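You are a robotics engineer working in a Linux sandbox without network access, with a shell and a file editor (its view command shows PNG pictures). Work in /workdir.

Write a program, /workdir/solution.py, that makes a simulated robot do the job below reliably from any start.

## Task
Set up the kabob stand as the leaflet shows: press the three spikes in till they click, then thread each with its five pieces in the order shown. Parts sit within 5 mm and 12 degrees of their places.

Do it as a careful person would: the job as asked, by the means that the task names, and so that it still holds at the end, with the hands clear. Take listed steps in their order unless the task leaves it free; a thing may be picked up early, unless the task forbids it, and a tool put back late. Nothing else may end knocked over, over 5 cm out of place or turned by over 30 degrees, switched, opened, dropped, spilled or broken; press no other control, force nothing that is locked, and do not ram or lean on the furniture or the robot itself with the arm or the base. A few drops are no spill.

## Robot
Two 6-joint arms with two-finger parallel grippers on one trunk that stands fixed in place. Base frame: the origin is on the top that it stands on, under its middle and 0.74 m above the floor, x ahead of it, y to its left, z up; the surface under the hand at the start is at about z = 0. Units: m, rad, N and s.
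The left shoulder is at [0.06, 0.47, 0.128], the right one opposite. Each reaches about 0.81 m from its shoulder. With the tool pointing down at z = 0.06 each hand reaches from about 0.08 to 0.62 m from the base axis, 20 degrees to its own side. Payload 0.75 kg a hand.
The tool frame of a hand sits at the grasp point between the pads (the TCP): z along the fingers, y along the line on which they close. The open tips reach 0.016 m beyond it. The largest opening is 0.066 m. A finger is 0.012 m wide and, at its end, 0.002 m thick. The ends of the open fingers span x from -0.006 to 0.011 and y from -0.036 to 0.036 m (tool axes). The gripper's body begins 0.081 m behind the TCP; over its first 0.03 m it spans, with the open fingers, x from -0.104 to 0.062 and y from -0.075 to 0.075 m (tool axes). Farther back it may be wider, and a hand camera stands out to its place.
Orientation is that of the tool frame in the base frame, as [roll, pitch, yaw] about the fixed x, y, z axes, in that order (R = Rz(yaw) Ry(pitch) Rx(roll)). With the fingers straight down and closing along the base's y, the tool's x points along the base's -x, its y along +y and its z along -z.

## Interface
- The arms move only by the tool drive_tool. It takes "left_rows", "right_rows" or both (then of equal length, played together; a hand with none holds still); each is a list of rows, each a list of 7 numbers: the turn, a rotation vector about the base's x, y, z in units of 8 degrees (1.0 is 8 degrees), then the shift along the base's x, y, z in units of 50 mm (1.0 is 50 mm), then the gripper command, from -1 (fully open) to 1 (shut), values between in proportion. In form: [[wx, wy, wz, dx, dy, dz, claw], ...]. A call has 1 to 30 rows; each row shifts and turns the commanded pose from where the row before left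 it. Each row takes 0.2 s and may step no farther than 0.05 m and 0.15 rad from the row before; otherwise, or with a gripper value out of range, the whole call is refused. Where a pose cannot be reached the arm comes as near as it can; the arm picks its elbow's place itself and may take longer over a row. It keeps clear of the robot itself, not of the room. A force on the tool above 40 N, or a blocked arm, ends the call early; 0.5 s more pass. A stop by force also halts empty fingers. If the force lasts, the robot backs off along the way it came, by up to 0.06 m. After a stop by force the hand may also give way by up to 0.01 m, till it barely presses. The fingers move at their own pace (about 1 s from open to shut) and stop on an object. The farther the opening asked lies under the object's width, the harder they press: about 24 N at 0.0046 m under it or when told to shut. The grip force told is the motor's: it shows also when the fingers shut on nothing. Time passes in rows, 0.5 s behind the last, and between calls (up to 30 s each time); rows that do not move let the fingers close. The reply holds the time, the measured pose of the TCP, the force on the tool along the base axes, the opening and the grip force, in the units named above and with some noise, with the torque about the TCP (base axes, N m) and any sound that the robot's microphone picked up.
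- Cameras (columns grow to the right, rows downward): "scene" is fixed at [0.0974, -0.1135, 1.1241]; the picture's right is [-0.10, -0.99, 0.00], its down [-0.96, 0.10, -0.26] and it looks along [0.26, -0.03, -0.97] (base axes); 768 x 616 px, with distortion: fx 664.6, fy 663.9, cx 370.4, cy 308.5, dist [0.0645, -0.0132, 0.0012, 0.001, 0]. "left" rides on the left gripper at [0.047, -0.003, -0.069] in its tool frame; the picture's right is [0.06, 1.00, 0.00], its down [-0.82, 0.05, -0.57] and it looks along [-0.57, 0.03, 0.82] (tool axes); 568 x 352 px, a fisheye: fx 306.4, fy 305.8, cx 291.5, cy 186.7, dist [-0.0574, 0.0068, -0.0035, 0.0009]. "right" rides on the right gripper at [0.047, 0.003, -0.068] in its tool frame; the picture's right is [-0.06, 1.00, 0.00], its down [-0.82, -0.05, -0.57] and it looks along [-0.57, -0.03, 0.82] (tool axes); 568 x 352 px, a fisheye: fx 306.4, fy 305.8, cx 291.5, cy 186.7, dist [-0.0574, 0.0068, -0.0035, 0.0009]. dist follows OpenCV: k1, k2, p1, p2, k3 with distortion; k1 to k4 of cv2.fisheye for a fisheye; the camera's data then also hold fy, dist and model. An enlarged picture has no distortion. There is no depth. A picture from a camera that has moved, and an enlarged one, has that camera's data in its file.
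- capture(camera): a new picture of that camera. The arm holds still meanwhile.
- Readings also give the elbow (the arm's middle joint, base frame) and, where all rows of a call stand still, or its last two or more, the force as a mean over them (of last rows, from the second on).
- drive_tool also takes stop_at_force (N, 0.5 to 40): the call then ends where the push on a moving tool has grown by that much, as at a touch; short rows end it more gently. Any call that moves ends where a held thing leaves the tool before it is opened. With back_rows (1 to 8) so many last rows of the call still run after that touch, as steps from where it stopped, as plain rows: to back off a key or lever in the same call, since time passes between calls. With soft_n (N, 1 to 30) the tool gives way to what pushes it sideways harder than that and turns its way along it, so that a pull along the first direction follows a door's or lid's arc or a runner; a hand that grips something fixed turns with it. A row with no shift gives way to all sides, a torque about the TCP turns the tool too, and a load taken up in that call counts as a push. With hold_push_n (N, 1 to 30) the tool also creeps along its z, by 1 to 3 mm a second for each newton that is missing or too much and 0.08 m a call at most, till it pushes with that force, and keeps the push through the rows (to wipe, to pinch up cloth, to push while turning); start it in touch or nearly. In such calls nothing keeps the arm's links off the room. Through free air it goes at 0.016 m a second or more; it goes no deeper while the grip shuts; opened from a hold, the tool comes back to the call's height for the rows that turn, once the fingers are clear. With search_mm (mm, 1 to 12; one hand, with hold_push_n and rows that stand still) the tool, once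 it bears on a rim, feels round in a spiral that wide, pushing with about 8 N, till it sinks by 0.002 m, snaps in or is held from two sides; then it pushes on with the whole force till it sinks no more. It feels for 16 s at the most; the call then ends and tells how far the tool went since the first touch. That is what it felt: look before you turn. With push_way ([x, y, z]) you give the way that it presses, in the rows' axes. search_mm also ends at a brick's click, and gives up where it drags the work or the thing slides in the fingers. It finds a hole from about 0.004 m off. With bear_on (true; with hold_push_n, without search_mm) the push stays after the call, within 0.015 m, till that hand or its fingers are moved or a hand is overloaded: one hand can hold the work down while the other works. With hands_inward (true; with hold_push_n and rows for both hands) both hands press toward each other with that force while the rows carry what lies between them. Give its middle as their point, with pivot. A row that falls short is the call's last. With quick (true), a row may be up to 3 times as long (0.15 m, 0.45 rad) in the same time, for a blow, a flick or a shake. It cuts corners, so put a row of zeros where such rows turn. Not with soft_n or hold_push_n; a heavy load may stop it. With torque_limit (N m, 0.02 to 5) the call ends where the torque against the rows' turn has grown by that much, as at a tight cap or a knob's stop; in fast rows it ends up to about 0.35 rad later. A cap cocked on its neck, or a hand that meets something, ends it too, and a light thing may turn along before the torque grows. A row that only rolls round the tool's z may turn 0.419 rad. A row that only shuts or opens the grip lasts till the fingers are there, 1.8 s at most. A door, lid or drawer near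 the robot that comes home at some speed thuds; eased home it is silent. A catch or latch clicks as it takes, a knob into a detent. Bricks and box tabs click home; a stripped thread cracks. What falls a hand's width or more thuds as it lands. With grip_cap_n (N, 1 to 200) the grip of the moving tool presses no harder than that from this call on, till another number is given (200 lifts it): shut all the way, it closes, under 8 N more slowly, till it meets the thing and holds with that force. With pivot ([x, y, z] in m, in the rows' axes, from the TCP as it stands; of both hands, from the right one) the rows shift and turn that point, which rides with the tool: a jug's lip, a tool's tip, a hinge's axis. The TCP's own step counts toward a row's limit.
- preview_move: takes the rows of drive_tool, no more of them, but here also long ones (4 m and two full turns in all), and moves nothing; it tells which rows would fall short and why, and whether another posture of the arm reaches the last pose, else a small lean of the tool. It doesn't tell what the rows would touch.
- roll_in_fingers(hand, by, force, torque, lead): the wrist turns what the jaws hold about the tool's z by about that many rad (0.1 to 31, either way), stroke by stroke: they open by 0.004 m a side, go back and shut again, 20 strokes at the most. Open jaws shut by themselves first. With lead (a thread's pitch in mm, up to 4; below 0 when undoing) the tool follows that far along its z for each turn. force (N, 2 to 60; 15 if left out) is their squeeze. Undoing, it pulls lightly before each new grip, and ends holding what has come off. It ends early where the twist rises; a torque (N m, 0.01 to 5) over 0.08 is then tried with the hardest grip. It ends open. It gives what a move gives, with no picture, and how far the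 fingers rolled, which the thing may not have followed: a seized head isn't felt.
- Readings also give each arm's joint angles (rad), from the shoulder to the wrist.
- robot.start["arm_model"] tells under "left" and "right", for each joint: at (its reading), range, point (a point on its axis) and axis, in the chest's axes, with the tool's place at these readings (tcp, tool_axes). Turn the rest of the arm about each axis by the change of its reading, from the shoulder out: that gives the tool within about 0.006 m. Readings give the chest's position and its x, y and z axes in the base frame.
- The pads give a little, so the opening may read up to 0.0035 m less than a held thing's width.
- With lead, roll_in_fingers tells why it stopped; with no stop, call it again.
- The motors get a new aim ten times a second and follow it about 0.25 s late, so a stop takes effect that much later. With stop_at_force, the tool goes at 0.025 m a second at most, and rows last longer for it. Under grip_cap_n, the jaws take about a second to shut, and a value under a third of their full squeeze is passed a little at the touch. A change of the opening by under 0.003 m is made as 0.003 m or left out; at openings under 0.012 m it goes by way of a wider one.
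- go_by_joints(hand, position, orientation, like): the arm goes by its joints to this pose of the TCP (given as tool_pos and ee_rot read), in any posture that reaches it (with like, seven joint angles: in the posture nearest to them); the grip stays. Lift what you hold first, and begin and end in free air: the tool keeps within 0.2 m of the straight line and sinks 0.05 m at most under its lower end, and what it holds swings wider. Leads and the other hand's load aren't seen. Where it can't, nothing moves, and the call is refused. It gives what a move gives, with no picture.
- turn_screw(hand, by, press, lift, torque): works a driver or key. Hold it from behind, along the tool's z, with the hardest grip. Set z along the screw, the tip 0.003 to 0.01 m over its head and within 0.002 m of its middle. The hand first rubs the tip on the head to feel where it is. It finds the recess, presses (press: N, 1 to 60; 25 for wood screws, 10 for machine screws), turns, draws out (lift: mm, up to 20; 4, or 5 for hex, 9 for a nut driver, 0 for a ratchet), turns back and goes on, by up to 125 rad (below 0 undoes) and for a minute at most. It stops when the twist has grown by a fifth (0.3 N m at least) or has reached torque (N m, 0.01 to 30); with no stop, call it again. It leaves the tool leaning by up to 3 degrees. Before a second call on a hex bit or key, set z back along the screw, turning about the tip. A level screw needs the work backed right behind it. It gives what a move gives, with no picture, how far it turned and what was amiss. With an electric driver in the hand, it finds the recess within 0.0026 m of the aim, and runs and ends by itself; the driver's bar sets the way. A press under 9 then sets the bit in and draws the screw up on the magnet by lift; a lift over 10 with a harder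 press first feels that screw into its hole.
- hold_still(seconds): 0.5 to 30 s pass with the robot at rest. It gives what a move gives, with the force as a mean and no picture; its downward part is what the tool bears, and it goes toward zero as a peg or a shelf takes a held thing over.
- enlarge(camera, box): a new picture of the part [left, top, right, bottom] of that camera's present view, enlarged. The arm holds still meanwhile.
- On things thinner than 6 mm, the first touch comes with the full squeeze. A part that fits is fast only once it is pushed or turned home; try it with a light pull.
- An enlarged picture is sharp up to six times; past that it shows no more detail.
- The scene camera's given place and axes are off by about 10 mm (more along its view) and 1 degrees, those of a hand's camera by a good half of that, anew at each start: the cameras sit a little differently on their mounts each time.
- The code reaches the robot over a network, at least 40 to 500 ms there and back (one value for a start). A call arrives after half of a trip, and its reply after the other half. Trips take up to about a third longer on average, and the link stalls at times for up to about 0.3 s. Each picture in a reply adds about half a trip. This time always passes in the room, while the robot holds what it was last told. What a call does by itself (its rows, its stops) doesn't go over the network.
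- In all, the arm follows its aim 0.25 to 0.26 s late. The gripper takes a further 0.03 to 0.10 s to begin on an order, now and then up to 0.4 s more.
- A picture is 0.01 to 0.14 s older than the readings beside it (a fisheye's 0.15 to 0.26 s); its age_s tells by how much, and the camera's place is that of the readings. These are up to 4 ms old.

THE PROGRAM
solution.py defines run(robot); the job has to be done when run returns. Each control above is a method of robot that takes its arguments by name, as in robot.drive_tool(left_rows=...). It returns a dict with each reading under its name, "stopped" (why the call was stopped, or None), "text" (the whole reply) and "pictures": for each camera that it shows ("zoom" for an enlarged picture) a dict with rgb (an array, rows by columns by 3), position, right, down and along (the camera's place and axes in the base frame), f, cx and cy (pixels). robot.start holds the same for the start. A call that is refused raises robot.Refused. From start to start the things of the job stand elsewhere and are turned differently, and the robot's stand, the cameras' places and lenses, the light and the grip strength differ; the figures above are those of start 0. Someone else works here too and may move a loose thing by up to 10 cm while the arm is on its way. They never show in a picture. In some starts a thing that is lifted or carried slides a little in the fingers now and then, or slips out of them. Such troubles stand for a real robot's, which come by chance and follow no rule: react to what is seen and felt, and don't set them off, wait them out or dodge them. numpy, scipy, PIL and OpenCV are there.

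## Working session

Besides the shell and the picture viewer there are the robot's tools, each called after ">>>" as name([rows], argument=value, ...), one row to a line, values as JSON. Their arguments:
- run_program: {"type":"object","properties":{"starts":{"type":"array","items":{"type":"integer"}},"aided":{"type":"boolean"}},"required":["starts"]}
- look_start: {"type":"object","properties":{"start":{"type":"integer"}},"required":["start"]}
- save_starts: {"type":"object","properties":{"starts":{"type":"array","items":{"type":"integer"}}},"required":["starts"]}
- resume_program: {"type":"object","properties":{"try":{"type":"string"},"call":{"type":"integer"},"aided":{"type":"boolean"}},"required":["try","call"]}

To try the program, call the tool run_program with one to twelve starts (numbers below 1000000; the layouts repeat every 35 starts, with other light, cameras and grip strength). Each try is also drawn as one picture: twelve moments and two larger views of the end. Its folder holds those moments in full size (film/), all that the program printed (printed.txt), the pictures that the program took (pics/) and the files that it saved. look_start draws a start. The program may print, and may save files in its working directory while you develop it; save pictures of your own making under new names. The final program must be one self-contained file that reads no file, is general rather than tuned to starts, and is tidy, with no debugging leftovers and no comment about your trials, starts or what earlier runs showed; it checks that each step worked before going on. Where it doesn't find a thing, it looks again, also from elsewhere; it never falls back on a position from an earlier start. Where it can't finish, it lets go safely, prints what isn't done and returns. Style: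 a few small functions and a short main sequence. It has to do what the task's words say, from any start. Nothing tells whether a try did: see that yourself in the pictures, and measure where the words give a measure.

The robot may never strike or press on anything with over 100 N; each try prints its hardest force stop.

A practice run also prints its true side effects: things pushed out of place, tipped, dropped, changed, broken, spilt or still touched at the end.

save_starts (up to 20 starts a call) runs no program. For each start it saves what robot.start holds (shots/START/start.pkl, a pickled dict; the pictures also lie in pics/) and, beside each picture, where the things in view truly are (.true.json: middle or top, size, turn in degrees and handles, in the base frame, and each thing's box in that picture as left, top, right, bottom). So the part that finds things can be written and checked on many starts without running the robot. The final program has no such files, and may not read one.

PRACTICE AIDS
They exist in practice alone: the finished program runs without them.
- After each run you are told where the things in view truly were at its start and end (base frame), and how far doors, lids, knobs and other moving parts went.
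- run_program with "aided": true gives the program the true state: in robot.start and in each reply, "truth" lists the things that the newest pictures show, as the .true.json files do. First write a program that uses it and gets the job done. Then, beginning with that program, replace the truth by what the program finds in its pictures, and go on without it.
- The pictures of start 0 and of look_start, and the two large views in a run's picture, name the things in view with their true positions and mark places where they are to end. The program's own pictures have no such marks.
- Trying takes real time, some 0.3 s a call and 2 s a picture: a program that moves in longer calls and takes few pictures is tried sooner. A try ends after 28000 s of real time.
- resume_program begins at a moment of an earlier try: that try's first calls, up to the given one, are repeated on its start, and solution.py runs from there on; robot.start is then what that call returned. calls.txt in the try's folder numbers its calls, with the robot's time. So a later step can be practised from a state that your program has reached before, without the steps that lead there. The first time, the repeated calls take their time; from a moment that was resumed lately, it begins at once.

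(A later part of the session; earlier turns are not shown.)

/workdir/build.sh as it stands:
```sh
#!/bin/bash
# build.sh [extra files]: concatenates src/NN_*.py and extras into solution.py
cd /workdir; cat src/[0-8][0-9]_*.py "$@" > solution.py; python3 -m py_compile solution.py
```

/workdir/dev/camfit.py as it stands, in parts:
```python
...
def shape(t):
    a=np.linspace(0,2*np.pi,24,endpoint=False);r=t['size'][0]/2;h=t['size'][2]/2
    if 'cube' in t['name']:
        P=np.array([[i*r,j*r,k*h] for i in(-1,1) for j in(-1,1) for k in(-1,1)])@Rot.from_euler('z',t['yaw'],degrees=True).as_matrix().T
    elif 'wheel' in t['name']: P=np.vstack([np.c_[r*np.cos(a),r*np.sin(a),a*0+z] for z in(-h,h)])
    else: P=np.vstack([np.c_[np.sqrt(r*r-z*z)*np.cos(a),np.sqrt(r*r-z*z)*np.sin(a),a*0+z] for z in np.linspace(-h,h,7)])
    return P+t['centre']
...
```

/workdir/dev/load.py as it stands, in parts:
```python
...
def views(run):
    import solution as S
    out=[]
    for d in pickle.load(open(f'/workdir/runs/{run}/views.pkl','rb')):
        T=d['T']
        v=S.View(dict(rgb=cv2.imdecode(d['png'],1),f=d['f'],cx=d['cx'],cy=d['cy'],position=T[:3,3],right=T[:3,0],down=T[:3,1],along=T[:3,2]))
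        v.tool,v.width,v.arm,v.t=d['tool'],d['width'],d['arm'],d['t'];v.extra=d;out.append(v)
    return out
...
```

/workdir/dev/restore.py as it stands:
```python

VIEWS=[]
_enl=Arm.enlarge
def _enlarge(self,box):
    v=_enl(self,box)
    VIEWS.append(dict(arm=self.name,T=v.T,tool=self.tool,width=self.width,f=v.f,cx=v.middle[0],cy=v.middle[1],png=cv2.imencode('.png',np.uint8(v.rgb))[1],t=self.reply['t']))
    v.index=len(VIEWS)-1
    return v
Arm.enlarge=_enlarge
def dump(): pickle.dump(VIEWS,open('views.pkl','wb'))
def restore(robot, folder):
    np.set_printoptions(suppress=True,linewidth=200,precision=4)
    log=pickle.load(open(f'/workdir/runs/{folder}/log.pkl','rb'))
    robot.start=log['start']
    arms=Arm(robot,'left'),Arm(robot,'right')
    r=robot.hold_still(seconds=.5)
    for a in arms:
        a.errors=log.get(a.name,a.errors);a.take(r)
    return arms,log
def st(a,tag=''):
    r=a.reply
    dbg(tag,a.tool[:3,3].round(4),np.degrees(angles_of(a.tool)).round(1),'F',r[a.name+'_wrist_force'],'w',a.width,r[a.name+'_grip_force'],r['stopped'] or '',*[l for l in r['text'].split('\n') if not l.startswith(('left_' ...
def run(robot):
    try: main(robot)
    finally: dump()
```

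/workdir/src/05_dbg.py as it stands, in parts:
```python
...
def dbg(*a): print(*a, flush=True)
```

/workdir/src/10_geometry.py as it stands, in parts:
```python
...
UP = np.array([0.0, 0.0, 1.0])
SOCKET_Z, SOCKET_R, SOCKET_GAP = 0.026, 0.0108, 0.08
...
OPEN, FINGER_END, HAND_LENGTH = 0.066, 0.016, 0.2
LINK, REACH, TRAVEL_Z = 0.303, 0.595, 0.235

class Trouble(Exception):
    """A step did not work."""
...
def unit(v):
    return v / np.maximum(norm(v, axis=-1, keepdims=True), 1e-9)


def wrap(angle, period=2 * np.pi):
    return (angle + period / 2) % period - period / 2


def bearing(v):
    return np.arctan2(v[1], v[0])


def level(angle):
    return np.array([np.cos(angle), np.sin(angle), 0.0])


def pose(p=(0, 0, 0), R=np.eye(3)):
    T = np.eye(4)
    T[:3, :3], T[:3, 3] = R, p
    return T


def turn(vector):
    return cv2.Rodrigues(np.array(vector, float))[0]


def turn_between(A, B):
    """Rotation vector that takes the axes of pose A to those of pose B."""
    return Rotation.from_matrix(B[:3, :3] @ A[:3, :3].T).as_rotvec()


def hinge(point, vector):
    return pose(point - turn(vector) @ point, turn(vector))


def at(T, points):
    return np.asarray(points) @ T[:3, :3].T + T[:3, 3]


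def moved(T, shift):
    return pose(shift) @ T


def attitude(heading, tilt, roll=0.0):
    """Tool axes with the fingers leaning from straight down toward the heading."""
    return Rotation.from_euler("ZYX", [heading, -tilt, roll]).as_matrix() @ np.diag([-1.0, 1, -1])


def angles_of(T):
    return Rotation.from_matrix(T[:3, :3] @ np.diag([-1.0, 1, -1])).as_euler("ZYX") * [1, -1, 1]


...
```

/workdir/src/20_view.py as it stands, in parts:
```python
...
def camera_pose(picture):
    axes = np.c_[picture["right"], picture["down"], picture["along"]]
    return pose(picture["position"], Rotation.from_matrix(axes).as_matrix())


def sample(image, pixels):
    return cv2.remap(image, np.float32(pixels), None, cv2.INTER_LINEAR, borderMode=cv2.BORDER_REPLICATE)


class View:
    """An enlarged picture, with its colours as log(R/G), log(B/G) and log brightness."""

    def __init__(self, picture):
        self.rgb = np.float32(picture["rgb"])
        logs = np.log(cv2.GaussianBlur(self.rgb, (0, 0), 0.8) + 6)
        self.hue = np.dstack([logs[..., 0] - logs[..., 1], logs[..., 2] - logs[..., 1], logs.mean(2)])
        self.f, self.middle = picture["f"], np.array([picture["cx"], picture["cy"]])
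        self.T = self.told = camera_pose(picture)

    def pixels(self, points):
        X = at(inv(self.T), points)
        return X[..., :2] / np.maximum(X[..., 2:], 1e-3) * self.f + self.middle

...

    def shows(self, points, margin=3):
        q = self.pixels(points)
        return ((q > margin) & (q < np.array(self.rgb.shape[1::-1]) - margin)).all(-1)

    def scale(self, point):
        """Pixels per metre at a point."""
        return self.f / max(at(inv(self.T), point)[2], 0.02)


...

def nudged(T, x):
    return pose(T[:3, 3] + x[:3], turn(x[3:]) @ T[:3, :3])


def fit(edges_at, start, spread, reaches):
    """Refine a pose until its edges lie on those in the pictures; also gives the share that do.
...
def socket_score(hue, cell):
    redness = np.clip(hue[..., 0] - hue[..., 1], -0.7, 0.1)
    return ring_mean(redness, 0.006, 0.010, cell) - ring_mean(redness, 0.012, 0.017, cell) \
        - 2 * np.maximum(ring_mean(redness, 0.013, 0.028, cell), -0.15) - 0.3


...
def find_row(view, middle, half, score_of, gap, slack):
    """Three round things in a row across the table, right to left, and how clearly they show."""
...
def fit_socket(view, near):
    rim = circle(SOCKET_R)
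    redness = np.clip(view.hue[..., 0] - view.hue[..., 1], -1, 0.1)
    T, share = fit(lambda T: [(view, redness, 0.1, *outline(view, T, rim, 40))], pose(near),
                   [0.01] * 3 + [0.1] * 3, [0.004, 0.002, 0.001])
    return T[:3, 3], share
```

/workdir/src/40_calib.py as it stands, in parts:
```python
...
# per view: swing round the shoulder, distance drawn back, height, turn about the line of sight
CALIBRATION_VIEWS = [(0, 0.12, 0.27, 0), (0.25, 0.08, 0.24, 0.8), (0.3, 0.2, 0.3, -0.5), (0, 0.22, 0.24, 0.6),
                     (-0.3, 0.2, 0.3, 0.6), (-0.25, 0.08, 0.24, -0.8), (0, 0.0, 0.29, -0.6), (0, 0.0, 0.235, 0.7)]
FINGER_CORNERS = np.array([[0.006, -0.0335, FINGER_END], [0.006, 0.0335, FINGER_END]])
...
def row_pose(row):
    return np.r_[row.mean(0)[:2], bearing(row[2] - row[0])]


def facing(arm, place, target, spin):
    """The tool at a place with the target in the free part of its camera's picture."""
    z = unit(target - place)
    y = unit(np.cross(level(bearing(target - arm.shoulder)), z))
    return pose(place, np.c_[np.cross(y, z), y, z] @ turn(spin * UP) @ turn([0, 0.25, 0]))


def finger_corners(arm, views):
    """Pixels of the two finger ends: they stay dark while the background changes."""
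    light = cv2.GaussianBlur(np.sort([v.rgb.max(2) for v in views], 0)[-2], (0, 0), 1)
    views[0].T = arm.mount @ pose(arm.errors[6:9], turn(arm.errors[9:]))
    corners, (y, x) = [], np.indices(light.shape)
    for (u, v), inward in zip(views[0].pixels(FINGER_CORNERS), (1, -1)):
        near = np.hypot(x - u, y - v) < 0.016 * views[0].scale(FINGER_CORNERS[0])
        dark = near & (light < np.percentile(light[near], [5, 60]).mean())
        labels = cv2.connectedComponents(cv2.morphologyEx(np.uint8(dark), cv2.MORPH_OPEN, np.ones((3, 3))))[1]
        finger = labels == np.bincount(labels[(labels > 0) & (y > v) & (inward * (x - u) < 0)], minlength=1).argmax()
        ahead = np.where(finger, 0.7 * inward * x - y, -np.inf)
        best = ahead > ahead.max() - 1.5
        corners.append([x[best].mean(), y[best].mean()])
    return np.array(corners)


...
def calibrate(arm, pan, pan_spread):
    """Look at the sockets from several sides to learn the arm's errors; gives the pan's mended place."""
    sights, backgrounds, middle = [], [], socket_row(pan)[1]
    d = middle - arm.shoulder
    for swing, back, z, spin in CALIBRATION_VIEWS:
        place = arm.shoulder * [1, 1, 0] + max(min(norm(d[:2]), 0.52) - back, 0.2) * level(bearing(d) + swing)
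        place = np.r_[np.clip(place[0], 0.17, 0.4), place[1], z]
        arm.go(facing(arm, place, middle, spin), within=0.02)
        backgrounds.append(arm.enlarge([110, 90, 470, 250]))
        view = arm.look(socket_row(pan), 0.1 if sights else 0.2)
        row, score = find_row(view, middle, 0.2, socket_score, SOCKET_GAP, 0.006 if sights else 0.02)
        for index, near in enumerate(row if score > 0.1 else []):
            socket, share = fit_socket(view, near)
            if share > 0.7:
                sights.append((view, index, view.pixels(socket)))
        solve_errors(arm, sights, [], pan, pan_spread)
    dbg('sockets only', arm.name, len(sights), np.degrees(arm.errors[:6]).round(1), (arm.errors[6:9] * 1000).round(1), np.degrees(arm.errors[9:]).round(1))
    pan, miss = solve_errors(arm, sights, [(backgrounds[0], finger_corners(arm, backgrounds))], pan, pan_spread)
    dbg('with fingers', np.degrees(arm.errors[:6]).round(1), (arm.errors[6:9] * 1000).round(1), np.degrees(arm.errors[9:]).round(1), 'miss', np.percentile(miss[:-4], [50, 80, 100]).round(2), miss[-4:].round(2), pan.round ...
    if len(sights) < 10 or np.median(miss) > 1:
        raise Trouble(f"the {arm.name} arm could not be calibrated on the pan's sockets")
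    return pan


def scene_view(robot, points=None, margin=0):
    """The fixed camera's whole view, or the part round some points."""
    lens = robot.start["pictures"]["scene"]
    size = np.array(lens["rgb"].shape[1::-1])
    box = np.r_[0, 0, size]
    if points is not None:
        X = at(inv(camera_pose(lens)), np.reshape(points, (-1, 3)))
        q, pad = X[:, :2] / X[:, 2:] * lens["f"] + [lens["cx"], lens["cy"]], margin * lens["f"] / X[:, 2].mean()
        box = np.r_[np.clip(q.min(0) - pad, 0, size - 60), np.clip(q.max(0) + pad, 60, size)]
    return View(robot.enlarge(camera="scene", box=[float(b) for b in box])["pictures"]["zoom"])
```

View /tmp/m.png

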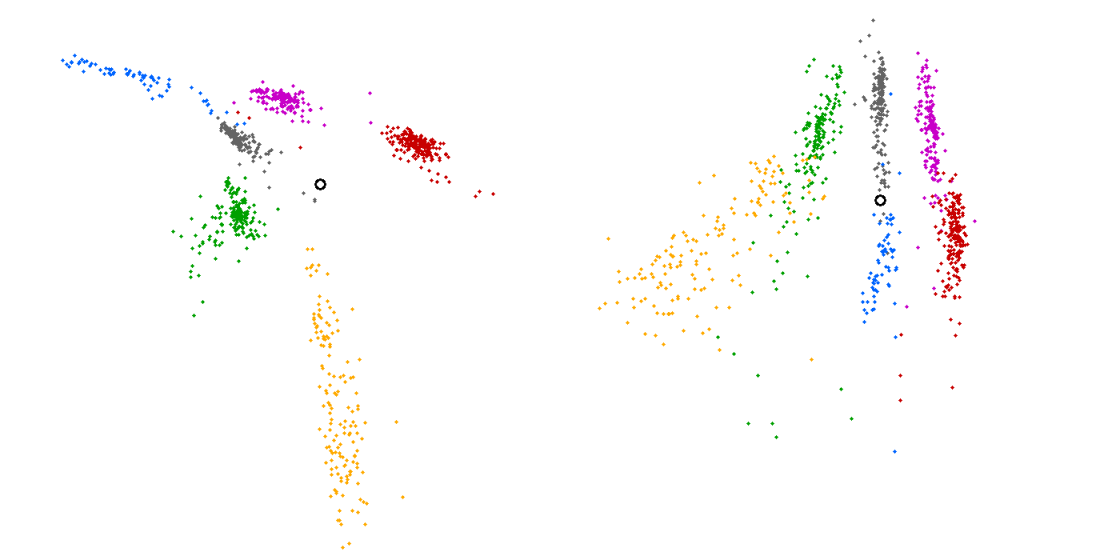

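```bash
cd /workdir && cat > src/30_arm.py <<'E'


# ---------------------------------------------------------------- the arms

FINGER = np.array([[0.007, -0.001, 0.017], [-0.007, -0.001, 0.017], [0.007, 0.003, 0.017], [-0.017, -0.001, -0.05],
                   [0.02, -0.001, -0.05], [0.02, 0.04, -0.05], [0.02, 0.06, -0.07], [-0.02, -0.001, -0.08]])


class Arm:
    """One arm, moved and read in true poses: its readings are mended by a fitted error model."""

    def __init__(self, robot, name):
        self.robot, self.name, self.opening = robot, name, OPEN
        self.model = robot.start["arm_model"][name]
        self.chest = np.array(robot.start["chest position"])
        self.shoulder = self.chest + self.model["point"][1]
        self.errors = np.zeros(12)  # six joint offsets, then the camera's shift and turn on its mount
        self.take(robot.start)
        self.aim = self.told  # the commanded pose
        self.lens = robot.start["pictures"][name]
        self.mount = inv(self.told) @ camera_pose(self.lens)
        self.wood = wood_colour(self.lens["rgb"])

    def take(self, reply):
        self.reply = reply
        self.width, self.force = reply[self.name + "_width"], np.array(reply[self.name + "_wrist_force"])
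        self.force = np.array(reply.get(self.name + "_mean force", self.force))
        self.told = pose(reply[self.name + "_tool_pos"],
                         Rotation.from_euler("xyz", reply[self.name + "_ee_rot"]).as_matrix())
        self.joints, T = [], np.eye(4)
        for j in (0, 1, 3, 4, 5, 6):
            point, axis = self.chest + self.model["point"][j], np.array(self.model["axis"][j])
            self.joints.append((at(T, point), T[:3, :3] @ axis))
            T = T @ hinge(point, axis * (reply[self.name + "_joint angles"][j] - self.model["at"][j]))

    def bend(self, joints):
        T = np.eye(4)
        for (point, axis), offset in zip(joints, self.errors):
            T = T @ hinge(point, axis * offset)
        return T

    def true_camera(self, joints, told):
        return self.bend(joints) @ told @ pose(self.errors[6:9], turn(self.errors[9:]))

    @property
    def tool(self):
        return self.bend(self.joints) @ self.told

    def enlarge(self, box):
        view = View(self.robot.enlarge(camera=self.name, box=[float(b) for b in box])["pictures"]["zoom"], self.wood)
        view.joints = self.joints
        view.T = self.true_camera(self.joints, view.told)
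        for side in (1, -1):
            view.hide(at(self.tool, (FINGER + [0, self.width / 2, 0]) * [1, side, 1]))
        return view

    def look(self, points, margin):
        """An enlarged picture of these points and a margin (m) round them."""
        X = at(inv(self.true_camera(self.joints, self.told @ self.mount)), np.reshape(points, (-1, 3)))
        off_axis = np.arctan2(norm(X[:, :2], axis=1), X[:, 2])[:, None]
        q = unit(X[:, :2]) * off_axis * self.lens["f"] + [self.lens["cx"], self.lens["cy"]]
        size, pad = np.array(self.lens["rgb"].shape[1::-1]), margin / norm(X, axis=1)[:, None] * self.lens["f"]
        return self.enlarge(np.r_[np.clip((q - pad).min(0), 0, size - 40), np.clip((q + pad).max(0), 40, size)])

    def drive(self, path, pace=0.04, rest=0, slack=True, **options):
        """Go through these poses, at most `pace` a row. Gives the reason if the robot stopped early.

        With slack the command keeps its lead over the tool; without, it is set to the poses themselves."""
        bend, claw = self.bend(self.joints), float(np.clip(1 - 2 * self.opening / OPEN, -1, 1))
        rows, last = [], self.tool if slack else bend @ self.aim
        for T in path:
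            shift, spin = T[:3, 3] - last[:3, 3], turn_between(last, T) @ bend[:3, :3]
            n = int(max(norm(shift) / pace, norm(spin) / min(0.14, 5 * pace))) + 1
            rows += [[*map(float, np.r_[spin / np.radians(8), shift / 0.05] / n), claw]] * n
            self.aim, last = nudged(self.aim, np.r_[shift, spin]), T
        rows += [[0.0] * 6 + [claw]] * rest
        for k in range(0, len(rows), 30):
            self.take(self.robot.drive_tool(**{self.name + "_rows": rows[k:k + 30]}, **options))
            if self.reply["stopped"]:
                self.aim = self.told
                return self.reply["stopped"]
        return None

    def unload(self):
        """Take the command back to where the tool is, so that it presses on nothing."""
        self.drive([self.tool], 0.015, slack=False)

    def settle(self, T, within=0.001, pace=0.02, tries=6):
        """Close in on a pose; friction holds the arm back, so it takes some goes."""
        for _ in range(tries):
            if norm(T[:3, 3] - self.tool[:3, 3]) < within and norm(turn_between(self.tool, T)) < 0.012 + 3 * within:
                return True
            if self.drive([T], pace):
                return False
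        return False

    def grip(self, opening, cap=None):
        self.opening = opening
        self.drive([], rest=3 if cap else 1, **({"grip_cap_n": cap} if cap else {}))

    def leeway(self, T):
        """How far (m, roughly) a pose lies within what reach, wrist and the room behind the elbow allow."""
        wrist = at(T, [0, 0, -HAND_LENGTH]) - self.shoulder
        way, span = level(bearing(wrist)), norm(wrist)
        rise = np.arctan2(wrist[2], norm(wrist[:2])) + np.arccos(min(span / (2 * LINK), 1))
        forearm = unit(wrist - LINK * (way * np.cos(rise) + UP * np.sin(rise)))
        sticks_out = LINK * np.cos(rise + 0.2) * way[1] * np.sign(self.shoulder[1])
        return min(REACH - span, 0.1 - sticks_out, 0.2 * (2.1 - np.arccos(forearm @ T[:3, 2])),
                   wrist @ level(bearing(T[:3, 3] - self.shoulder)) - 0.1)

    def polar(self, T):
        d = T[:3, 3] - self.shoulder
        heading, tilt, roll = angles_of(T)
        return np.array([bearing(d), norm(d[:2]), T[2, 3], wrap(heading - bearing(d)), tilt, roll])

    def from_polar(self, x):
        """The pose for polar values, shifted toward or from the shoulder until the arm can take it."""
        R = attitude(x[0] + x[3], x[4], x[5])
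        for k in range(150):
            T = pose(self.shoulder * [1, 1, 0] + (x[1] + 0.002 * k * (-1) ** k) * level(x[0]) + x[2] * UP, R)
            if self.leeway(T) > 0:
                return T
        raise Trouble(f"the {self.name} arm cannot take a pose")

    def above(self, T):
        """The pose over T from which the hand may swing anywhere."""
        x = self.polar(T)
        x[1:3] = min(x[1], (TRAVEL_X - self.shoulder[0]) / max(np.cos(x[0]), 0.1)), max(x[2], TRAVEL_Z)
        return self.from_polar(x)

    def swing(self, A, B):
        """Poses on an arc round the shoulder, from A to B."""
        a, b = self.polar(A), self.polar(B)
        n = int(np.max(abs(b - a) / [0.06, 0.035, 0.035, 0.07, 0.1, 0.1])) + 1
        return [self.from_polar(a + (b - a) * k / n) for k in range(1, n + 1)]

    def go(self, T, within=0.02):
        path = self.swing(self.tool, T)
        if self.drive(path, rest=1):
            raise Trouble(f"the {self.name} arm was stopped on its way: {self.reply['stopped']}")
        self.settle(path[-1], within, tries=4)

    def rise(self):
        if self.tool[2, 3] < TRAVEL_Z - 0.015:
            self.go(self.above(self.tool))

    def travel(self, T, within=0.02):
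        self.rise()
        if T[2, 3] < TRAVEL_Z - 0.015:
            self.go(self.above(T), 0.008)
        self.go(T, within)

    def park(self):
        self.travel(pose([0.25, 0.95 * self.shoulder[1], 0.28], attitude(0, 0)))

    def facing(self, place, target, spin=0.0):
        """The tool at a place with the target in the free part of its camera's picture."""
        z = unit(target - place)
        y = unit(np.cross(level(bearing(target - self.shoulder)), z))
        return pose(place, np.c_[np.cross(y, z), y, z] @ turn(spin * UP) @ turn([0, 0.2, 0]))

    def view_of(self, target, margin, swing=0.0):
        """Go to a place from which the target shows well, and look."""
        d = target - self.shoulder
        place = self.shoulder + np.clip(norm(d[:2]) - 0.11, 0.16, 0.5) * level(bearing(d) + swing)
        self.travel(self.above(self.facing(np.r_[place[:2], TRAVEL_Z], target)))
        return self.look(target, margin)
E
python3 - <<'E'
s=open('src/10_geometry.py').read()
s=s.replace('LINK, REACH, TRAVEL_Z = 0.303, 0.595, 0.235','LINK, REACH, TRAVEL_X, TRAVEL_Z = 0.303, 0.595, 0.55, 0.245')
s=s.replace('''def moved(T, shift):''','''def nudged(T, x):
    return pose(T[:3, 3] + x[:3], turn(x[3:]) @ T[:3, :3])


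def moved(T, shift):''')
open('src/10_geometry.py','w').write(s)
s=open('src/20_view.py').read()
s=s.replace('''def nudged(T, x):
    return pose(T[:3, 3] + x[:3], turn(x[3:]) @ T[:3, :3])


''','')
a=s.index('class View');b=s.index('    def pixels')
s=s[:a]+'''def colours(rgb):
    """Each pixel as log(R/G), log(B/G) and log brightness."""
    logs = np.log(cv2.GaussianBlur(np.float32(rgb), (0, 0), 0.8) + 6)
    return np.dstack([logs[..., 0] - logs[..., 1], logs[..., 2] - logs[..., 1], logs.mean(2)])


def wood_colour(rgb):
    """The colour of the worktop in a picture, which tells the light and the camera's cast."""
    pixels, wood = colours(rgb).reshape(-1, 3)[::7], np.float32([0.33, -0.4, 4.6])
    for width in (0.25, 0.1, 0.06, 0.06):
        wood = np.median(pixels[norm((pixels - wood) * [1, 1, 0.25], axis=1) < width], 0)
    return wood


class View:
    """An enlarged picture, with its colours relative to the worktop's."""

    def __init__(self, picture, wood):
        self.rgb = np.float32(picture["rgb"])
        self.hue = colours(self.rgb) - wood
        self.free = np.pad(np.ones(np.array(self.rgb.shape[:2]) - 6, np.float32), 3)
        self.f, self.middle = picture["f"], np.array([picture["cx"], picture["cy"]])
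        self.T = self.told = camera_pose(picture)

    def hide(self, points):
        """Mark what a convex thing with these corners covers."""
        cv2.fillConvexPoly(self.free, cv2.convexHull(np.int32(self.pixels(points).clip(-30000, 30000))), 0)

'''+s[b:]
a=s.index('    def shows');b=s.index('    def scale')
s=s[:a]+'''    def shows(self, points):
        q = self.pixels(points)
        return sample(self.free, q.reshape(-1, q.shape[-2], 2)).reshape(q.shape[:-1]) > 0.99

'''+s[b:]
s=s.replace('''    redness = np.clip(hue[..., 0] - hue[..., 1], -0.7, 0.1)
''','''    redness = np.clip(hue[..., 0] - hue[..., 1] + 0.74, -0.7, 0.1)
''').replace('''np.clip(view.hue[..., 0] - view.hue[..., 1], -1, 0.1)''','''np.clip(view.hue[..., 0] - view.hue[..., 1] + 0.74, -1, 0.1)''')
open('src/20_view.py','w').write(s)
s=open('src/40_calib.py').read()
a=s.index('def facing');b=s.index('def finger_corners')
s=s[:a]+s[b:]
s=s.replace('arm.go(facing(arm, place, middle, spin), within=0.02)','arm.travel(arm.facing(place, middle, spin))').replace('0.1 if sights else 0.2)','0.04 if sights else 0.09)')
s=s.replace('["pictures"]["zoom"])','["pictures"]["zoom"], wood_colour(lens["rgb"]))')
s=s.replace('''    dbg('sockets only', arm.name, len(sights), np.degrees(arm.errors[:6]).round(1), (arm.errors[6:9] * 1000).round(1), np.degrees(arm.errors[9:]).round(1))
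''','').replace("dbg('with fingers',","dbg(arm.name, len(sights),")
open('src/40_calib.py','w').write(s)
s=open('dev/restore.py').read()
s=s.replace("t=self.reply['t'])","t=self.reply['t'],wood=self.wood,truth=TRUTH[0],tag=TAG[0])").replace('VIEWS=[]','VIEWS=[];TRUTH=[None];TAG=[""]')
s=s.replace("a.take(r)","a.take(r);a.aim=a.told")
open('dev/restore.py','w').write(s)
s=open('dev/load.py').read()
s=s.replace("along=T[:3,2]))","along=T[:3,2]),d.get('wood',0))\n        for side in (1,-1): v.hide(S.at(d['tool'],(S.FINGER+[0,d['width']/2,0])*[1,side,1]))")
open('dev/load.py','w').write(s)
E
cat > dev/exp2.py <<'E'

SURVEY=[(0.1,.25,-.3),(1.1,.25,-.3),(1.3,.28,.1),(1.1,.42,.35),(.55,.42,.35),(.7,.28,.1),(0,.28,.1),(0,.42,.35)]
def main(robot):
    np.set_printoptions(suppress=True,linewidth=200)
    L,R=Arm(robot,'left'),Arm(robot,'right')
    for a in (L,R): a.park()
    v=scene_view(robot)
    row,sc=find_row(v,np.array([.4,0,SOCKET_Z]),.45,socket_score,SOCKET_GAP,.004)
    pan=row_pose(row)
    spread=[.015,.015,.03]
    log={'start':robot.start}
    seen={}
    _e=robot.enlarge
    def enl(**k):
        r=_e(**k)
        for t in r.get('truth',[]): seen[(t['name'],tuple(np.round(t['centre'],2)))]=t
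        TRUTH[0]=r.get('truth');return r
    robot.enlarge=enl
    try:
      for a in sorted((L,R),key=lambda a:abs(a.shoulder[1]-pan[1])):
        TAG[0]='cal'
        pan=calibrate(a,pan,spread);spread=[.001,.001,.003]
        log[a.name]=a.errors;log['pan']=pan
        side=np.sign(a.shoulder[1]);TAG[0]='survey'
        for az,r,tilt in SURVEY:
            a.travel(a.from_polar([-az*side,r,.31,0,tilt,0]))
            v=a.enlarge([74,0,494,190])
        for t in list(seen.values()):
            c=np.array(t['centre'])
            if 'drip' in t['name'] or 'spike' in t['name'] or c[1]*side<0 or (t['tilt']==0 and hash(str(c))%2): continue
            TAG[0]=('hover',t);a.view_of(c,.11)
            TAG[0]=('near',t);a.look(c,.035)
        a.park()
    except Trouble as e: dbg(e)
    log['seen']=seen
    pickle.dump(log,open('log.pkl','wb'))
E
./build.sh dev/restore.py dev/exp2.py
```

```text
(no output)
```

>>> run_program(starts=[5,29,34,11,21,3], aided=true)

```text
start 5: the program ran to its end; ended at 46 s after 29 calls; force stops 0; side effects: none; picture: runs/015_start5/film.png
truly, at the start (base frame, m): iron drip pan middle [0.314, -0.066, 0.013], turned -92.0 degrees; zucchini wheel middle [0.438, -0.313, 0.014], turned -97.0 degrees; beef meatball middle [0.398, 0.107, 0.016], turned 75.0 degrees; red onion wheel middle [0.149, -0.114, 0.009], turned 50.0 degrees; paneer cube middle [0.537, 0.245, 0.013], turned 61.0 degrees; yellow tomato middle [0.444, -0.54, 0.015], turned -176.0 degrees; red onion wheel middle [0.34, -0.385, 0.013], turned -88.0 degrees; paneer cube middle [0.206, 0.196, 0.025], turned 60.0 degrees; yellow tomato middle [0.608, -0.414, 0.015], turned 148.0 degrees; zucchini wheel middle [0.441, -0.151, 0.01], turned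 -82.0 degrees; beef meatball middle [0.37, 0.245, 0.028], turned -88.0 degrees; zucchini wheel middle [0.257, -0.35, 0.014], turned -72.0 degrees; beef meatball middle [0.129, 0.338, 0.017], turned 29.0 degrees; red onion wheel middle [0.286, -0.456, 0.013], turned -50.0 degrees; paneer cube middle [0.338, 0.314, 0.025], turned 91.0 degrees; yellow tomato middle [0.182, -0.236, 0.015], turned 96.0 degrees
truly, at the end (base frame, m): iron drip pan middle [0.314, -0.066, 0.013], turned -92.0 degrees; zucchini wheel middle [0.438, -0.313, 0.014], turned -97.0 degrees; beef meatball middle [0.398, 0.107, 0.016], turned 75.0 degrees; red onion wheel middle [0.149, -0.114, 0.009], turned 50.0 degrees; paneer cube middle [0.537, 0.245, 0.013], turned 61.0 degrees; yellow tomato middle [0.444, -0.54, 0.015], turned -176.0 degrees; red onion wheel middle [0.34, -0.385, 0.013], turned -88.0 degrees; paneer cube middle [0.206, 0.196, 0.025], turned 60.0 degrees; yellow tomato middle [0.608, -0.414, 0.015], turned 148.0 degrees; zucchini wheel middle [0.441, -0.151, 0.01], turned -82.0 degrees; beef meatball middle [0.37, 0.245, 0.028], turned -88.0 degrees; zucchini wheel middle [0.257, -0.35, 0.014], turned -72.0 degrees; beef meatball middle [0.129, 0.338, 0.017], turned 29.0 degrees; red onion wheel middle [0.286, -0.456, 0.013], turned -50.0 degrees; paneer cube middle [0.338, 0.314, 0.025], turned 91.0 degrees; yellow tomato middle [0.182, -0.236, 0.015], turned 96.0 degrees
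right 22 [-0.   0.4 -0.4 -1.8  1.8 -0.7] [ 3.2  4.4 -1.5] [-0.5 -0.   0.3] miss [0.13 0.29 0.63] [0.26 0.03 0.01 0.15] [ 0.3139 -0.0684  1.5219]
the right arm cannot take a pose

start 29: the program ran to its end; ended at 41 s after 27 calls; force stops 0; side effects: none; picture: runs/015_start29/film.png
truly, at the start (base frame, m): iron drip pan middle [0.376, -0.168, 0.013], turned -90.0 degrees; zucchini wheel middle [0.488, -0.413, 0.014], turned -97.0 degrees; beef meatball middle [0.219, 0.164, 0.028], turned -47.0 degrees; red onion wheel middle [0.314, -0.464, 0.013], turned 95.0 degrees; paneer cube middle [0.244, 0.024, 0.025], turned -124.0 degrees; yellow tomato middle [0.161, -0.313, 0.015], turned -138.0 degrees; red onion wheel middle [0.39, -0.485, 0.013], turned -88.0 degrees; paneer cube middle [0.337, -0.02, 0.015], turned 166.0 degrees; yellow tomato middle [0.439, -0.648, 0.015], turned 26.0 degrees; zucchini wheel middle [0.597, -0.399, 0.01], turned 104.0 degrees; beef meatball middle [0.379, 0.114, 0.028], turned -94.0 degrees; zucchini wheel middle [0.707, -0.429, 0.01], turned 161.0 degrees; beef meatball middle [0.492, 0.308, 0.016], turned 70.0 degrees; red onion wheel middle [0.475, -0.558, 0.013], turned -162.0 degrees; paneer cube middle [0.274, -0.152, 0.013], turned 100.0 degrees; yellow tomato middle [0.509, -0.618, 0.015], turned -88.0 degrees
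truly, at the end (base frame, m): iron drip pan middle [0.376, -0.168, 0.013], turned -90.0 degrees; zucchini wheel middle [0.488, -0.413, 0.014], turned -97.0 degrees; beef meatball middle [0.219, 0.164, 0.028], turned -47.0 degrees; red onion wheel middle [0.314, -0.464, 0.013], turned 95.0 degrees; paneer cube middle [0.244, 0.024, 0.025], turned -124.0 degrees; yellow tomato middle [0.161, -0.313, 0.015], turned -138.0 degrees; red onion wheel middle [0.39, -0.485, 0.013], turned -88.0 degrees; paneer cube middle [0.337, -0.02, 0.015], turned 166.0 degrees; yellow tomato middle [0.439, -0.648, 0.015], turned 26.0 degrees; zucchini wheel middle [0.597, -0.399, 0.01], turned 104.0 degrees; beef meatball middle [0.379, 0.114, 0.028], turned -94.0 degrees; zucchini wheel middle [0.707, -0.429, 0.01], turned 161.0 degrees; beef meatball middle [0.492, 0.308, 0.016], turned 70.0 degrees; red onion wheel middle [0.475, -0.558, 0.013], turned -162.0 degrees; paneer cube middle [0.274, -0.152, 0.013], turned 100.0 degrees; yellow tomato middle [0.509, -0.618, 0.015], turned -88.0 degrees
right 17 [ 0.4 -0.  -0.3 -0.3  1.9 -1.6] [2.7 0.5 6. ] [0.4 0.1 0. ] miss [0.21 0.39 0.67] [0.16 0.08 0.09 0.08] [ 0.3723 -0.1669  1.5805]
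the right arm cannot take a pose

start 34: the program ran to its end; ended at 49 s after 28 calls; force stops 0; side effects: none; picture: runs/015_start34/film.png
truly, at the start (base frame, m): iron drip pan middle [0.373, -0.159, 0.013], turned -91.0 degrees; zucchini wheel middle [0.488, -0.413, 0.014], turned -97.0 degrees; beef meatball middle [0.225, 0.018, 0.016], turned 65.0 degrees; red onion wheel middle [0.222, -0.325, 0.009], turned -66.0 degrees; paneer cube middle [0.395, 0.247, 0.019], turned 164.0 degrees; yellow tomato middle [0.462, -0.338, 0.015], turned 74.0 degrees; red onion wheel middle [0.39, -0.485, 0.013], turned -88.0 degrees; paneer cube middle [0.212, 0.187, 0.015], turned 164.0 degrees; yellow tomato middle [0.427, -0.396, 0.019], turned -105.0 degrees; zucchini wheel middle [0.283, -0.41, 0.014], turned 117.0 degrees; beef meatball middle [0.416, 0.116, 0.028], turned -87.0 degrees; zucchini wheel middle [0.587, -0.556, 0.01], turned -121.0 degrees; beef meatball middle [0.336, 0.287, 0.016], turned 3.0 degrees; red onion wheel middle [0.372, -0.654, 0.009], turned 131.0 degrees; paneer cube middle [0.247, -0.218, 0.013], turned -108.0 degrees; yellow tomato middle [0.334, -0.555, 0.019], turned 4.0 degrees
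truly, at the end (base frame, m): iron drip pan middle [0.373, -0.159, 0.013], turned -91.0 degrees; zucchini wheel middle [0.488, -0.413, 0.014], turned -97.0 degrees; beef meatball middle [0.225, 0.018, 0.016], turned 65.0 degrees; red onion wheel middle [0.222, -0.325, 0.009], turned -66.0 degrees; paneer cube middle [0.395, 0.247, 0.019], turned 164.0 degrees; yellow tomato middle [0.462, -0.338, 0.015], turned 74.0 degrees; red onion wheel middle [0.39, -0.485, 0.013], turned -88.0 degrees; paneer cube middle [0.212, 0.187, 0.015], turned 164.0 degrees; yellow tomato middle [0.427, -0.396, 0.019], turned -105.0 degrees; zucchini wheel middle [0.283, -0.41, 0.014], turned 117.0 degrees; beef meatball middle [0.416, 0.116, 0.028], turned -87.0 degrees; zucchini wheel middle [0.587, -0.556, 0.01], turned -121.0 degrees; beef meatball middle [0.336, 0.287, 0.016], turned 3.0 degrees; red onion wheel middle [0.372, -0.654, 0.009], turned 131.0 degrees; paneer cube middle [0.247, -0.218, 0.013], turned -108.0 degrees; yellow tomato middle [0.334, -0.555, 0.019], turned 4.0 degrees
right 23 [-0.3 -0.4  0.2  3.  -1.9 -3.1] [ 2.7  2.6 12. ] [ 0.3 -0.1  0.1] miss [0.13 0.34 0.94] [0.11 0.08 0.12 0.28] [ 0.3763 -0.1533  1.5712]
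the right arm cannot take a pose

start 11: the program ran to its end; ended at 44 s after 27 calls; force stops 0; side effects: none; picture: runs/015_start11/film.png
truly, at the start (base frame, m): iron drip pan middle [0.341, -0.115, 0.013], turned -91.0 degrees; zucchini wheel middle [0.488, -0.363, 0.014], turned -97.0 degrees; beef meatball middle [0.584, 0.277, 0.016], turned 114.0 degrees; red onion wheel middle [0.284, -0.368, 0.013], turned -124.0 degrees; paneer cube middle [0.444, 0.322, 0.02], turned -142.0 degrees; yellow tomato middle [0.277, -0.434, 0.019], turned 25.0 degrees; red onion wheel middle [0.39, -0.435, 0.013], turned -88.0 degrees; paneer cube middle [0.343, 0.365, 0.013], turned -38.0 degrees; yellow tomato middle [0.558, -0.562, 0.015], turned -114.0 degrees; zucchini wheel middle [0.47, -0.252, 0.01], turned -14.0 degrees; beef meatball middle [0.412, 0.198, 0.028], turned -90.0 degrees; zucchini wheel middle [0.165, -0.197, 0.01], turned -73.0 degrees; beef meatball middle [0.344, 0.24, 0.028], turned -157.0 degrees; red onion wheel middle [0.265, -0.607, 0.009], turned 109.0 degrees; paneer cube middle [0.23, -0.195, 0.013], turned 42.0 degrees; yellow tomato middle [0.178, -0.295, 0.015], turned -158.0 degrees
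truly, at the end (base frame, m): iron drip pan middle [0.341, -0.115, 0.013], turned -91.0 degrees; zucchini wheel middle [0.488, -0.363, 0.014], turned -97.0 degrees; beef meatball middle [0.584, 0.277, 0.016], turned 114.0 degrees; red onion wheel middle [0.284, -0.368, 0.013], turned -124.0 degrees; paneer cube middle [0.444, 0.322, 0.02], turned -142.0 degrees; yellow tomato middle [0.277, -0.434, 0.019], turned 25.0 degrees; red onion wheel middle [0.39, -0.435, 0.013], turned -88.0 degrees; paneer cube middle [0.343, 0.365, 0.013], turned -38.0 degrees; yellow tomato middle [0.558, -0.562, 0.015], turned -114.0 degrees; zucchini wheel middle [0.47, -0.252, 0.01], turned -14.0 degrees; beef meatball middle [0.412, 0.198, 0.028], turned -90.0 degrees; zucchini wheel middle [0.165, -0.197, 0.01], turned -73.0 degrees; beef meatball middle [0.344, 0.24, 0.028], turned -157.0 degrees; red onion wheel middle [0.265, -0.607, 0.009], turned 109.0 degrees; paneer cube middle [0.23, -0.195, 0.013], turned 42.0 degrees; yellow tomato middle [0.178, -0.295, 0.015], turned -158.0 degrees
right 16 [ 0.  -0.5  0.   1.6  1.  -0.4] [-2.3  2.2  1.7] [0.1 0.1 0.3] miss [ 0.15  0.3  62.45] [0.17 0.04 0.   0.14] [ 0.3368 -0.1098  1.5554]
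the right arm cannot take a pose

start 21: the program ran to its end; ended at 49 s after 29 calls; force stops 0; side effects: none; picture: runs/015_start21/film.png
truly, at the start (base frame, m): iron drip pan middle [0.398, 0.144, 0.013], turned -92.0 degrees; zucchini wheel middle [0.488, -0.063, 0.014], turned -97.0 degrees; beef meatball middle [0.588, 0.582, 0.016], turned 156.0 degrees; red onion wheel middle [0.255, 0.039, 0.009], turned 58.0 degrees; paneer cube middle [0.494, 0.336, 0.013], turned 14.0 degrees; yellow tomato middle [0.417, -0.305, 0.015], turned 32.0 degrees; red onion wheel middle [0.39, -0.135, 0.013], turned -88.0 degrees; paneer cube middle [0.479, 0.666, 0.013], turned -74.0 degrees; yellow tomato middle [0.134, -0.237, 0.015], turned 32.0 degrees; zucchini wheel middle [0.428, -0.045, 0.014], turned -101.0 degrees; beef meatball middle [0.42, 0.495, 0.028], turned -88.0 degrees; zucchini wheel middle [0.287, -0.226, 0.014], turned 128.0 degrees; beef meatball middle [0.257, 0.597, 0.028], turned -128.0 degrees; red onion wheel middle [0.671, -0.128, 0.009], turned 54.0 degrees; paneer cube middle [0.289, 0.658, 0.013], turned 118.0 degrees; yellow tomato middle [0.491, -0.121, 0.019], turned 75.0 degrees
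truly, at the end (base frame, m): iron drip pan middle [0.398, 0.144, 0.013], turned -92.0 degrees; zucchini wheel middle [0.488, -0.063, 0.014], turned -97.0 degrees; beef meatball middle [0.588, 0.582, 0.016], turned 156.0 degrees; red onion wheel middle [0.255, 0.039, 0.009], turned 58.0 degrees; paneer cube middle [0.494, 0.336, 0.013], turned 14.0 degrees; yellow tomato middle [0.417, -0.305, 0.015], turned 32.0 degrees; red onion wheel middle [0.39, -0.135, 0.013], turned -88.0 degrees; paneer cube middle [0.479, 0.666, 0.013], turned -74.0 degrees; yellow tomato middle [0.134, -0.237, 0.015], turned 32.0 degrees; zucchini wheel middle [0.428, -0.045, 0.014], turned -101.0 degrees; beef meatball middle [0.42, 0.495, 0.028], turned -88.0 degrees; zucchini wheel middle [0.287, -0.226, 0.014], turned 128.0 degrees; beef meatball middle [0.257, 0.597, 0.028], turned -128.0 degrees; red onion wheel middle [0.671, -0.128, 0.009], turned 54.0 degrees; paneer cube middle [0.289, 0.658, 0.013], turned 118.0 degrees; yellow tomato middle [0.491, -0.121, 0.019], turned 75.0 degrees
left 21 [ 0.  -0.2  0.   1.4 -1.1 -0.5] [-1.1  5.8 -3.1] [ 0.9 -0.  -0.3] miss [ 0.08  0.23 62.11] [0.07 0.28 0.05 0.12] [0.3995 0.1403 1.5293]
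the left arm cannot take a pose

start 3: the program ran to its end; ended at 41 s after 28 calls; force stops 0; side effects: none; picture: runs/015_start3/film.png
truly, at the start (base frame, m): iron drip pan middle [0.403, -0.149, 0.013], turned -88.0 degrees; zucchini wheel middle [0.488, -0.363, 0.014], turned -97.0 degrees; beef meatball middle [0.282, 0.301, 0.028], turned -44.0 degrees; red onion wheel middle [0.263, -0.274, 0.009], turned 87.0 degrees; paneer cube middle [0.197, 0.079, 0.018], turned 117.0 degrees; yellow tomato middle [0.144, -0.336, 0.015], turned -78.0 degrees; red onion wheel middle [0.39, -0.435, 0.013], turned -88.0 degrees; paneer cube middle [0.391, 0.358, 0.013], turned 53.0 degrees; yellow tomato middle [0.308, -0.525, 0.019], turned 32.0 degrees; zucchini wheel middle [0.226, -0.494, 0.01], turned -23.0 degrees; beef meatball middle [0.397, 0.18, 0.028], turned -93.0 degrees; zucchini wheel middle [0.636, -0.445, 0.01], turned -150.0 degrees; beef meatball middle [0.235, 0.203, 0.028], turned -179.0 degrees; red onion wheel middle [0.329, -0.404, 0.013], turned 105.0 degrees; paneer cube middle [0.266, -0.034, 0.013], turned -51.0 degrees; yellow tomato middle [0.473, -0.49, 0.019], turned -81.0 degrees
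truly, at the end (base frame, m): iron drip pan middle [0.403, -0.149, 0.013], turned -88.0 degrees; zucchini wheel middle [0.488, -0.363, 0.014], turned -97.0 degrees; beef meatball middle [0.282, 0.301, 0.028], turned -44.0 degrees; red onion wheel middle [0.263, -0.274, 0.009], turned 87.0 degrees; paneer cube middle [0.197, 0.079, 0.018], turned 117.0 degrees; yellow tomato middle [0.144, -0.336, 0.015], turned -78.0 degrees; red onion wheel middle [0.39, -0.435, 0.013], turned -88.0 degrees; paneer cube middle [0.391, 0.358, 0.013], turned 53.0 degrees; yellow tomato middle [0.308, -0.525, 0.019], turned 32.0 degrees; zucchini wheel middle [0.226, -0.494, 0.01], turned -23.0 degrees; beef meatball middle [0.397, 0.18, 0.028], turned -93.0 degrees; zucchini wheel middle [0.636, -0.445, 0.01], turned -150.0 degrees; beef meatball middle [0.235, 0.203, 0.028], turned -179.0 degrees; red onion wheel middle [0.329, -0.404, 0.013], turned 105.0 degrees; paneer cube middle [0.266, -0.034, 0.013], turned -51.0 degrees; yellow tomato middle [0.473, -0.49, 0.019], turned -81.0 degrees
right 19 [ 0.3  0.   0.1 -2.6 -0.5  0.5] [-3.6 -0.3 -0. ] [-0.  -1.  -0.1] miss [0.15 0.25 0.43] [0.28 0.03 0.02 0.13] [ 0.4065 -0.155   1.6   ]
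the right arm cannot take a pose
```

```bash
cd /workdir && python3 - <<'E'
s=open('src/30_arm.py').read()
a=s.index('    def from_polar');b=s.index('    def above')
s=s[:a]+'''    def from_polar(self, x):
        """The pose for polar values, shifted radially and if need be leant until the arm can take it."""
        for ease in np.arange(0, 1.1, 0.1):
            R = attitude(x[0] + x[3] * (1 - ease), x[4] + (0.4 - x[4]) * ease, x[5] * (1 - ease))
            for k in range(60 + int(200 * ease)):
                T = pose(self.shoulder * [1, 1, 0] + (x[1] + 0.002 * k * (-1) ** k) * level(x[0]) + x[2] * UP, R)
                if self.leeway(T) > 0:
                    return T
        raise Trouble(f"the {self.name} arm cannot take a pose")

'''+s[b:]
open('src/30_arm.py','w').write(s)
s=open('dev/exp2.py').read()
s=s.replace('SURVEY=[(0.1,.25,-.3),(1.1,.25,-.3),','SURVEY=[(0.1,.2,-.25),(1.1,.22,-.25),').replace('r,.31,0','r,.29,0')
open('dev/exp2.py','w').write(s)
E
./build.sh dev/restore.py dev/exp2.py; cat > dev/t.py <<'E'
import sys;sys.path.insert(0,'dev')
from load import *
from solution import *
class Rb: start=pickle.load(open('shots/0/start.pkl','rb'))
a=Arm(Rb,'right')
for az,r,t in SURVEY:
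    T=a.from_polar([az,r,.29,0,t,0]);print(az,r,t,a.polar(T).round(2))
for c in [(.14,-.35,.01),(.1,-.62,.01),(.707,-.43,.01),(.2,0,.01),(.134,-.237,.01)]:
    target=np.array(c);d=target-a.shoulder
    place = a.shoulder + np.clip(norm(d[:2]) - 0.11, 0.16, 0.5) * level(bearing(d))
    F=a.facing(np.r_[place[:2], TRAVEL_Z], target);T=a.above(F);X=at(inv(T@a.mount),target)
    print(c,a.polar(F).round(2),a.polar(T).round(2),np.degrees(np.arctan2(X[:2],X[2])).round())
E
python3 dev/t.py
```

```text
0.1 0.2 -0.25 [ 0.1   0.2   0.29  0.   -0.25  0.  ]
1.1 0.22 -0.25 [ 1.1   0.22  0.29  0.   -0.25  0.  ]
1.3 0.28 0.1 [1.3  0.28 0.29 0.   0.1  0.  ]
1.1 0.42 0.35 [1.1  0.42 0.29 0.   0.35 0.  ]
0.55 0.42 0.35 [0.55 0.42 0.29 0.   0.35 0.  ]
0.7 0.28 0.1 [0.7  0.28 0.29 0.   0.1  0.  ]
0 0.28 0.1 [0.   0.28 0.29 0.   0.1  0.  ]
0 0.42 0.35 [0.   0.42 0.29 0.   0.35 0.  ]
(0.14, -0.35, 0.01) [ 0.98  0.16  0.24 -0.   -0.27 -0.  ] [ 0.98  0.19  0.24 -0.   -0.27 -0.  ] [  0. -23.]
(0.1, -0.62, 0.01) [-1.31  0.16  0.24  0.   -0.22  0.  ] [-1.31  0.16  0.24  0.   -0.22  0.  ] [  1. -18.]
(0.707, -0.43, 0.01) [0.06 0.5  0.24 0.   0.36 0.  ] [0.06 0.49 0.24 0.   0.36 0.  ] [  1. -18.]
(0.2, 0, 0.01) [ 1.28  0.38  0.24  0.    0.24 -0.  ] [ 1.28  0.38  0.24  0.    0.24 -0.  ] [  1. -18.]
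(0.134, -0.237, 0.01) [1.26 0.16 0.24 0.   0.15 0.  ] [1.26 0.29 0.24 0.   0.17 0.  ] [ -1. -43.]
```

```bash
cd /workdir && python3 - <<'E'
s=open('src/30_arm.py').read()
a=s.index('    def facing')
s=s[:a]+'''    def face(self, target, swing=0.0, back=0.11, z=TRAVEL_Z, spin=0.0):
        """Go to a place from which the target lies in the free part of the camera's picture."""
        d = target - self.shoulder
        for radius in sorted(np.arange(0.15, 0.53, 0.01), key=lambda r: abs(r + back - min(norm(d[:2]), 0.62))):
            place = self.shoulder * [1, 1, 0] + radius * level(bearing(d) + swing) + z * UP
            ahead = unit(target - place)
            side = unit(np.cross(level(bearing(d)), ahead))
            T = pose(place, np.c_[np.cross(side, ahead), side, ahead] @ turn(spin * UP) @ turn([0, 0.2, 0]))
            if self.leeway(T) > 0 and place[0] < TRAVEL_X and norm(place[:2]) > 0.17:
                return self.travel(T)
        raise Trouble(f"the {self.name} arm found no place to look from")
'''
open('src/30_arm.py','w').write(s)
s=open('src/40_calib.py').read()
a=s.index('    d = middle - arm.shoulder');b=s.index('        backgrounds.append')
s=s[:a]+'''    for where in CALIBRATION_VIEWS:
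        arm.face(middle, *where)
'''+s[b:]
s=s.replace('''CALIBRATION_VIEWS = [(0, 0.12, 0.27, 0), (0.25, 0.08, 0.24, 0.8), (0.3, 0.2, 0.3, -0.5), (0, 0.22, 0.24, 0.6),
                     (-0.3, 0.2, 0.3, 0.6), (-0.25, 0.08, 0.24, -0.8), (0, 0.0, 0.29, -0.6), (0, 0.0, 0.235, 0.7)]''','''CALIBRATION_VIEWS = [(0, 0.14, 0.27, 0), (0.25, 0.1, 0.24, 0.8), (0.3, 0.22, 0.3, -0.5), (0, 0.24, 0.24, 0.6),
                     (-0.25, 0.22, 0.3, 0.6), (-0.22, 0.1, 0.24, -0.8), (0, 0.0, 0.29, -0.6), (0, 0.0, 0.235, 0.7)]''')
open('src/40_calib.py','w').write(s)
s=open('dev/exp2.py').read()
s=s.replace("a.view_of(c,.11)","a.face(c);a.look(c,.11)")
open('dev/exp2.py','w').write(s)
E
./build.sh dev/restore.py dev/exp2.py; cat > dev/t.py <<'E'
import sys;sys.path.insert(0,'dev')
from load import *
from solution import *
class Rb: start=pickle.load(open('shots/0/start.pkl','rb'))
for n in ('right','left'):
  a=Arm(Rb,n)
  for c in [(.3,-.195,.026),(.41,.21,.026),(.3,.21,.026)]:
    out=[]
    for w in CALIBRATION_VIEWS:
        a.travel=lambda T:out.append(T)
        a.face(np.array(c),*w)
    print(n,c,[tuple(T[:2,3].round(2).tolist()) for T in out],[int(np.degrees(angles_of(T)[1])) for T in out])
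E
python3 dev/t.py
```

```text
right (0.3, -0.195, 0.026) [(0.24, -0.27), (0.19, -0.21), (0.17, -0.22), (0.24, -0.27), (0.21, -0.37), (0.28, -0.31), (0.3, -0.19), (0.3, -0.19)] [9, 15, -1, 8, 11, 16, -12, -12]Traceback (most recent call last):
  File "/workdir/dev/t.py", line 11, in <module>
    a.face(np.array(c),*w)
    ~~~~~~^^^^^^^^^^^^^^^^
  File "/workdir/solution.py", line 442, in face
    raise Trouble(f"the {self.name} arm found no place to look from")
solution.Trouble: the right arm found no place to look from
```

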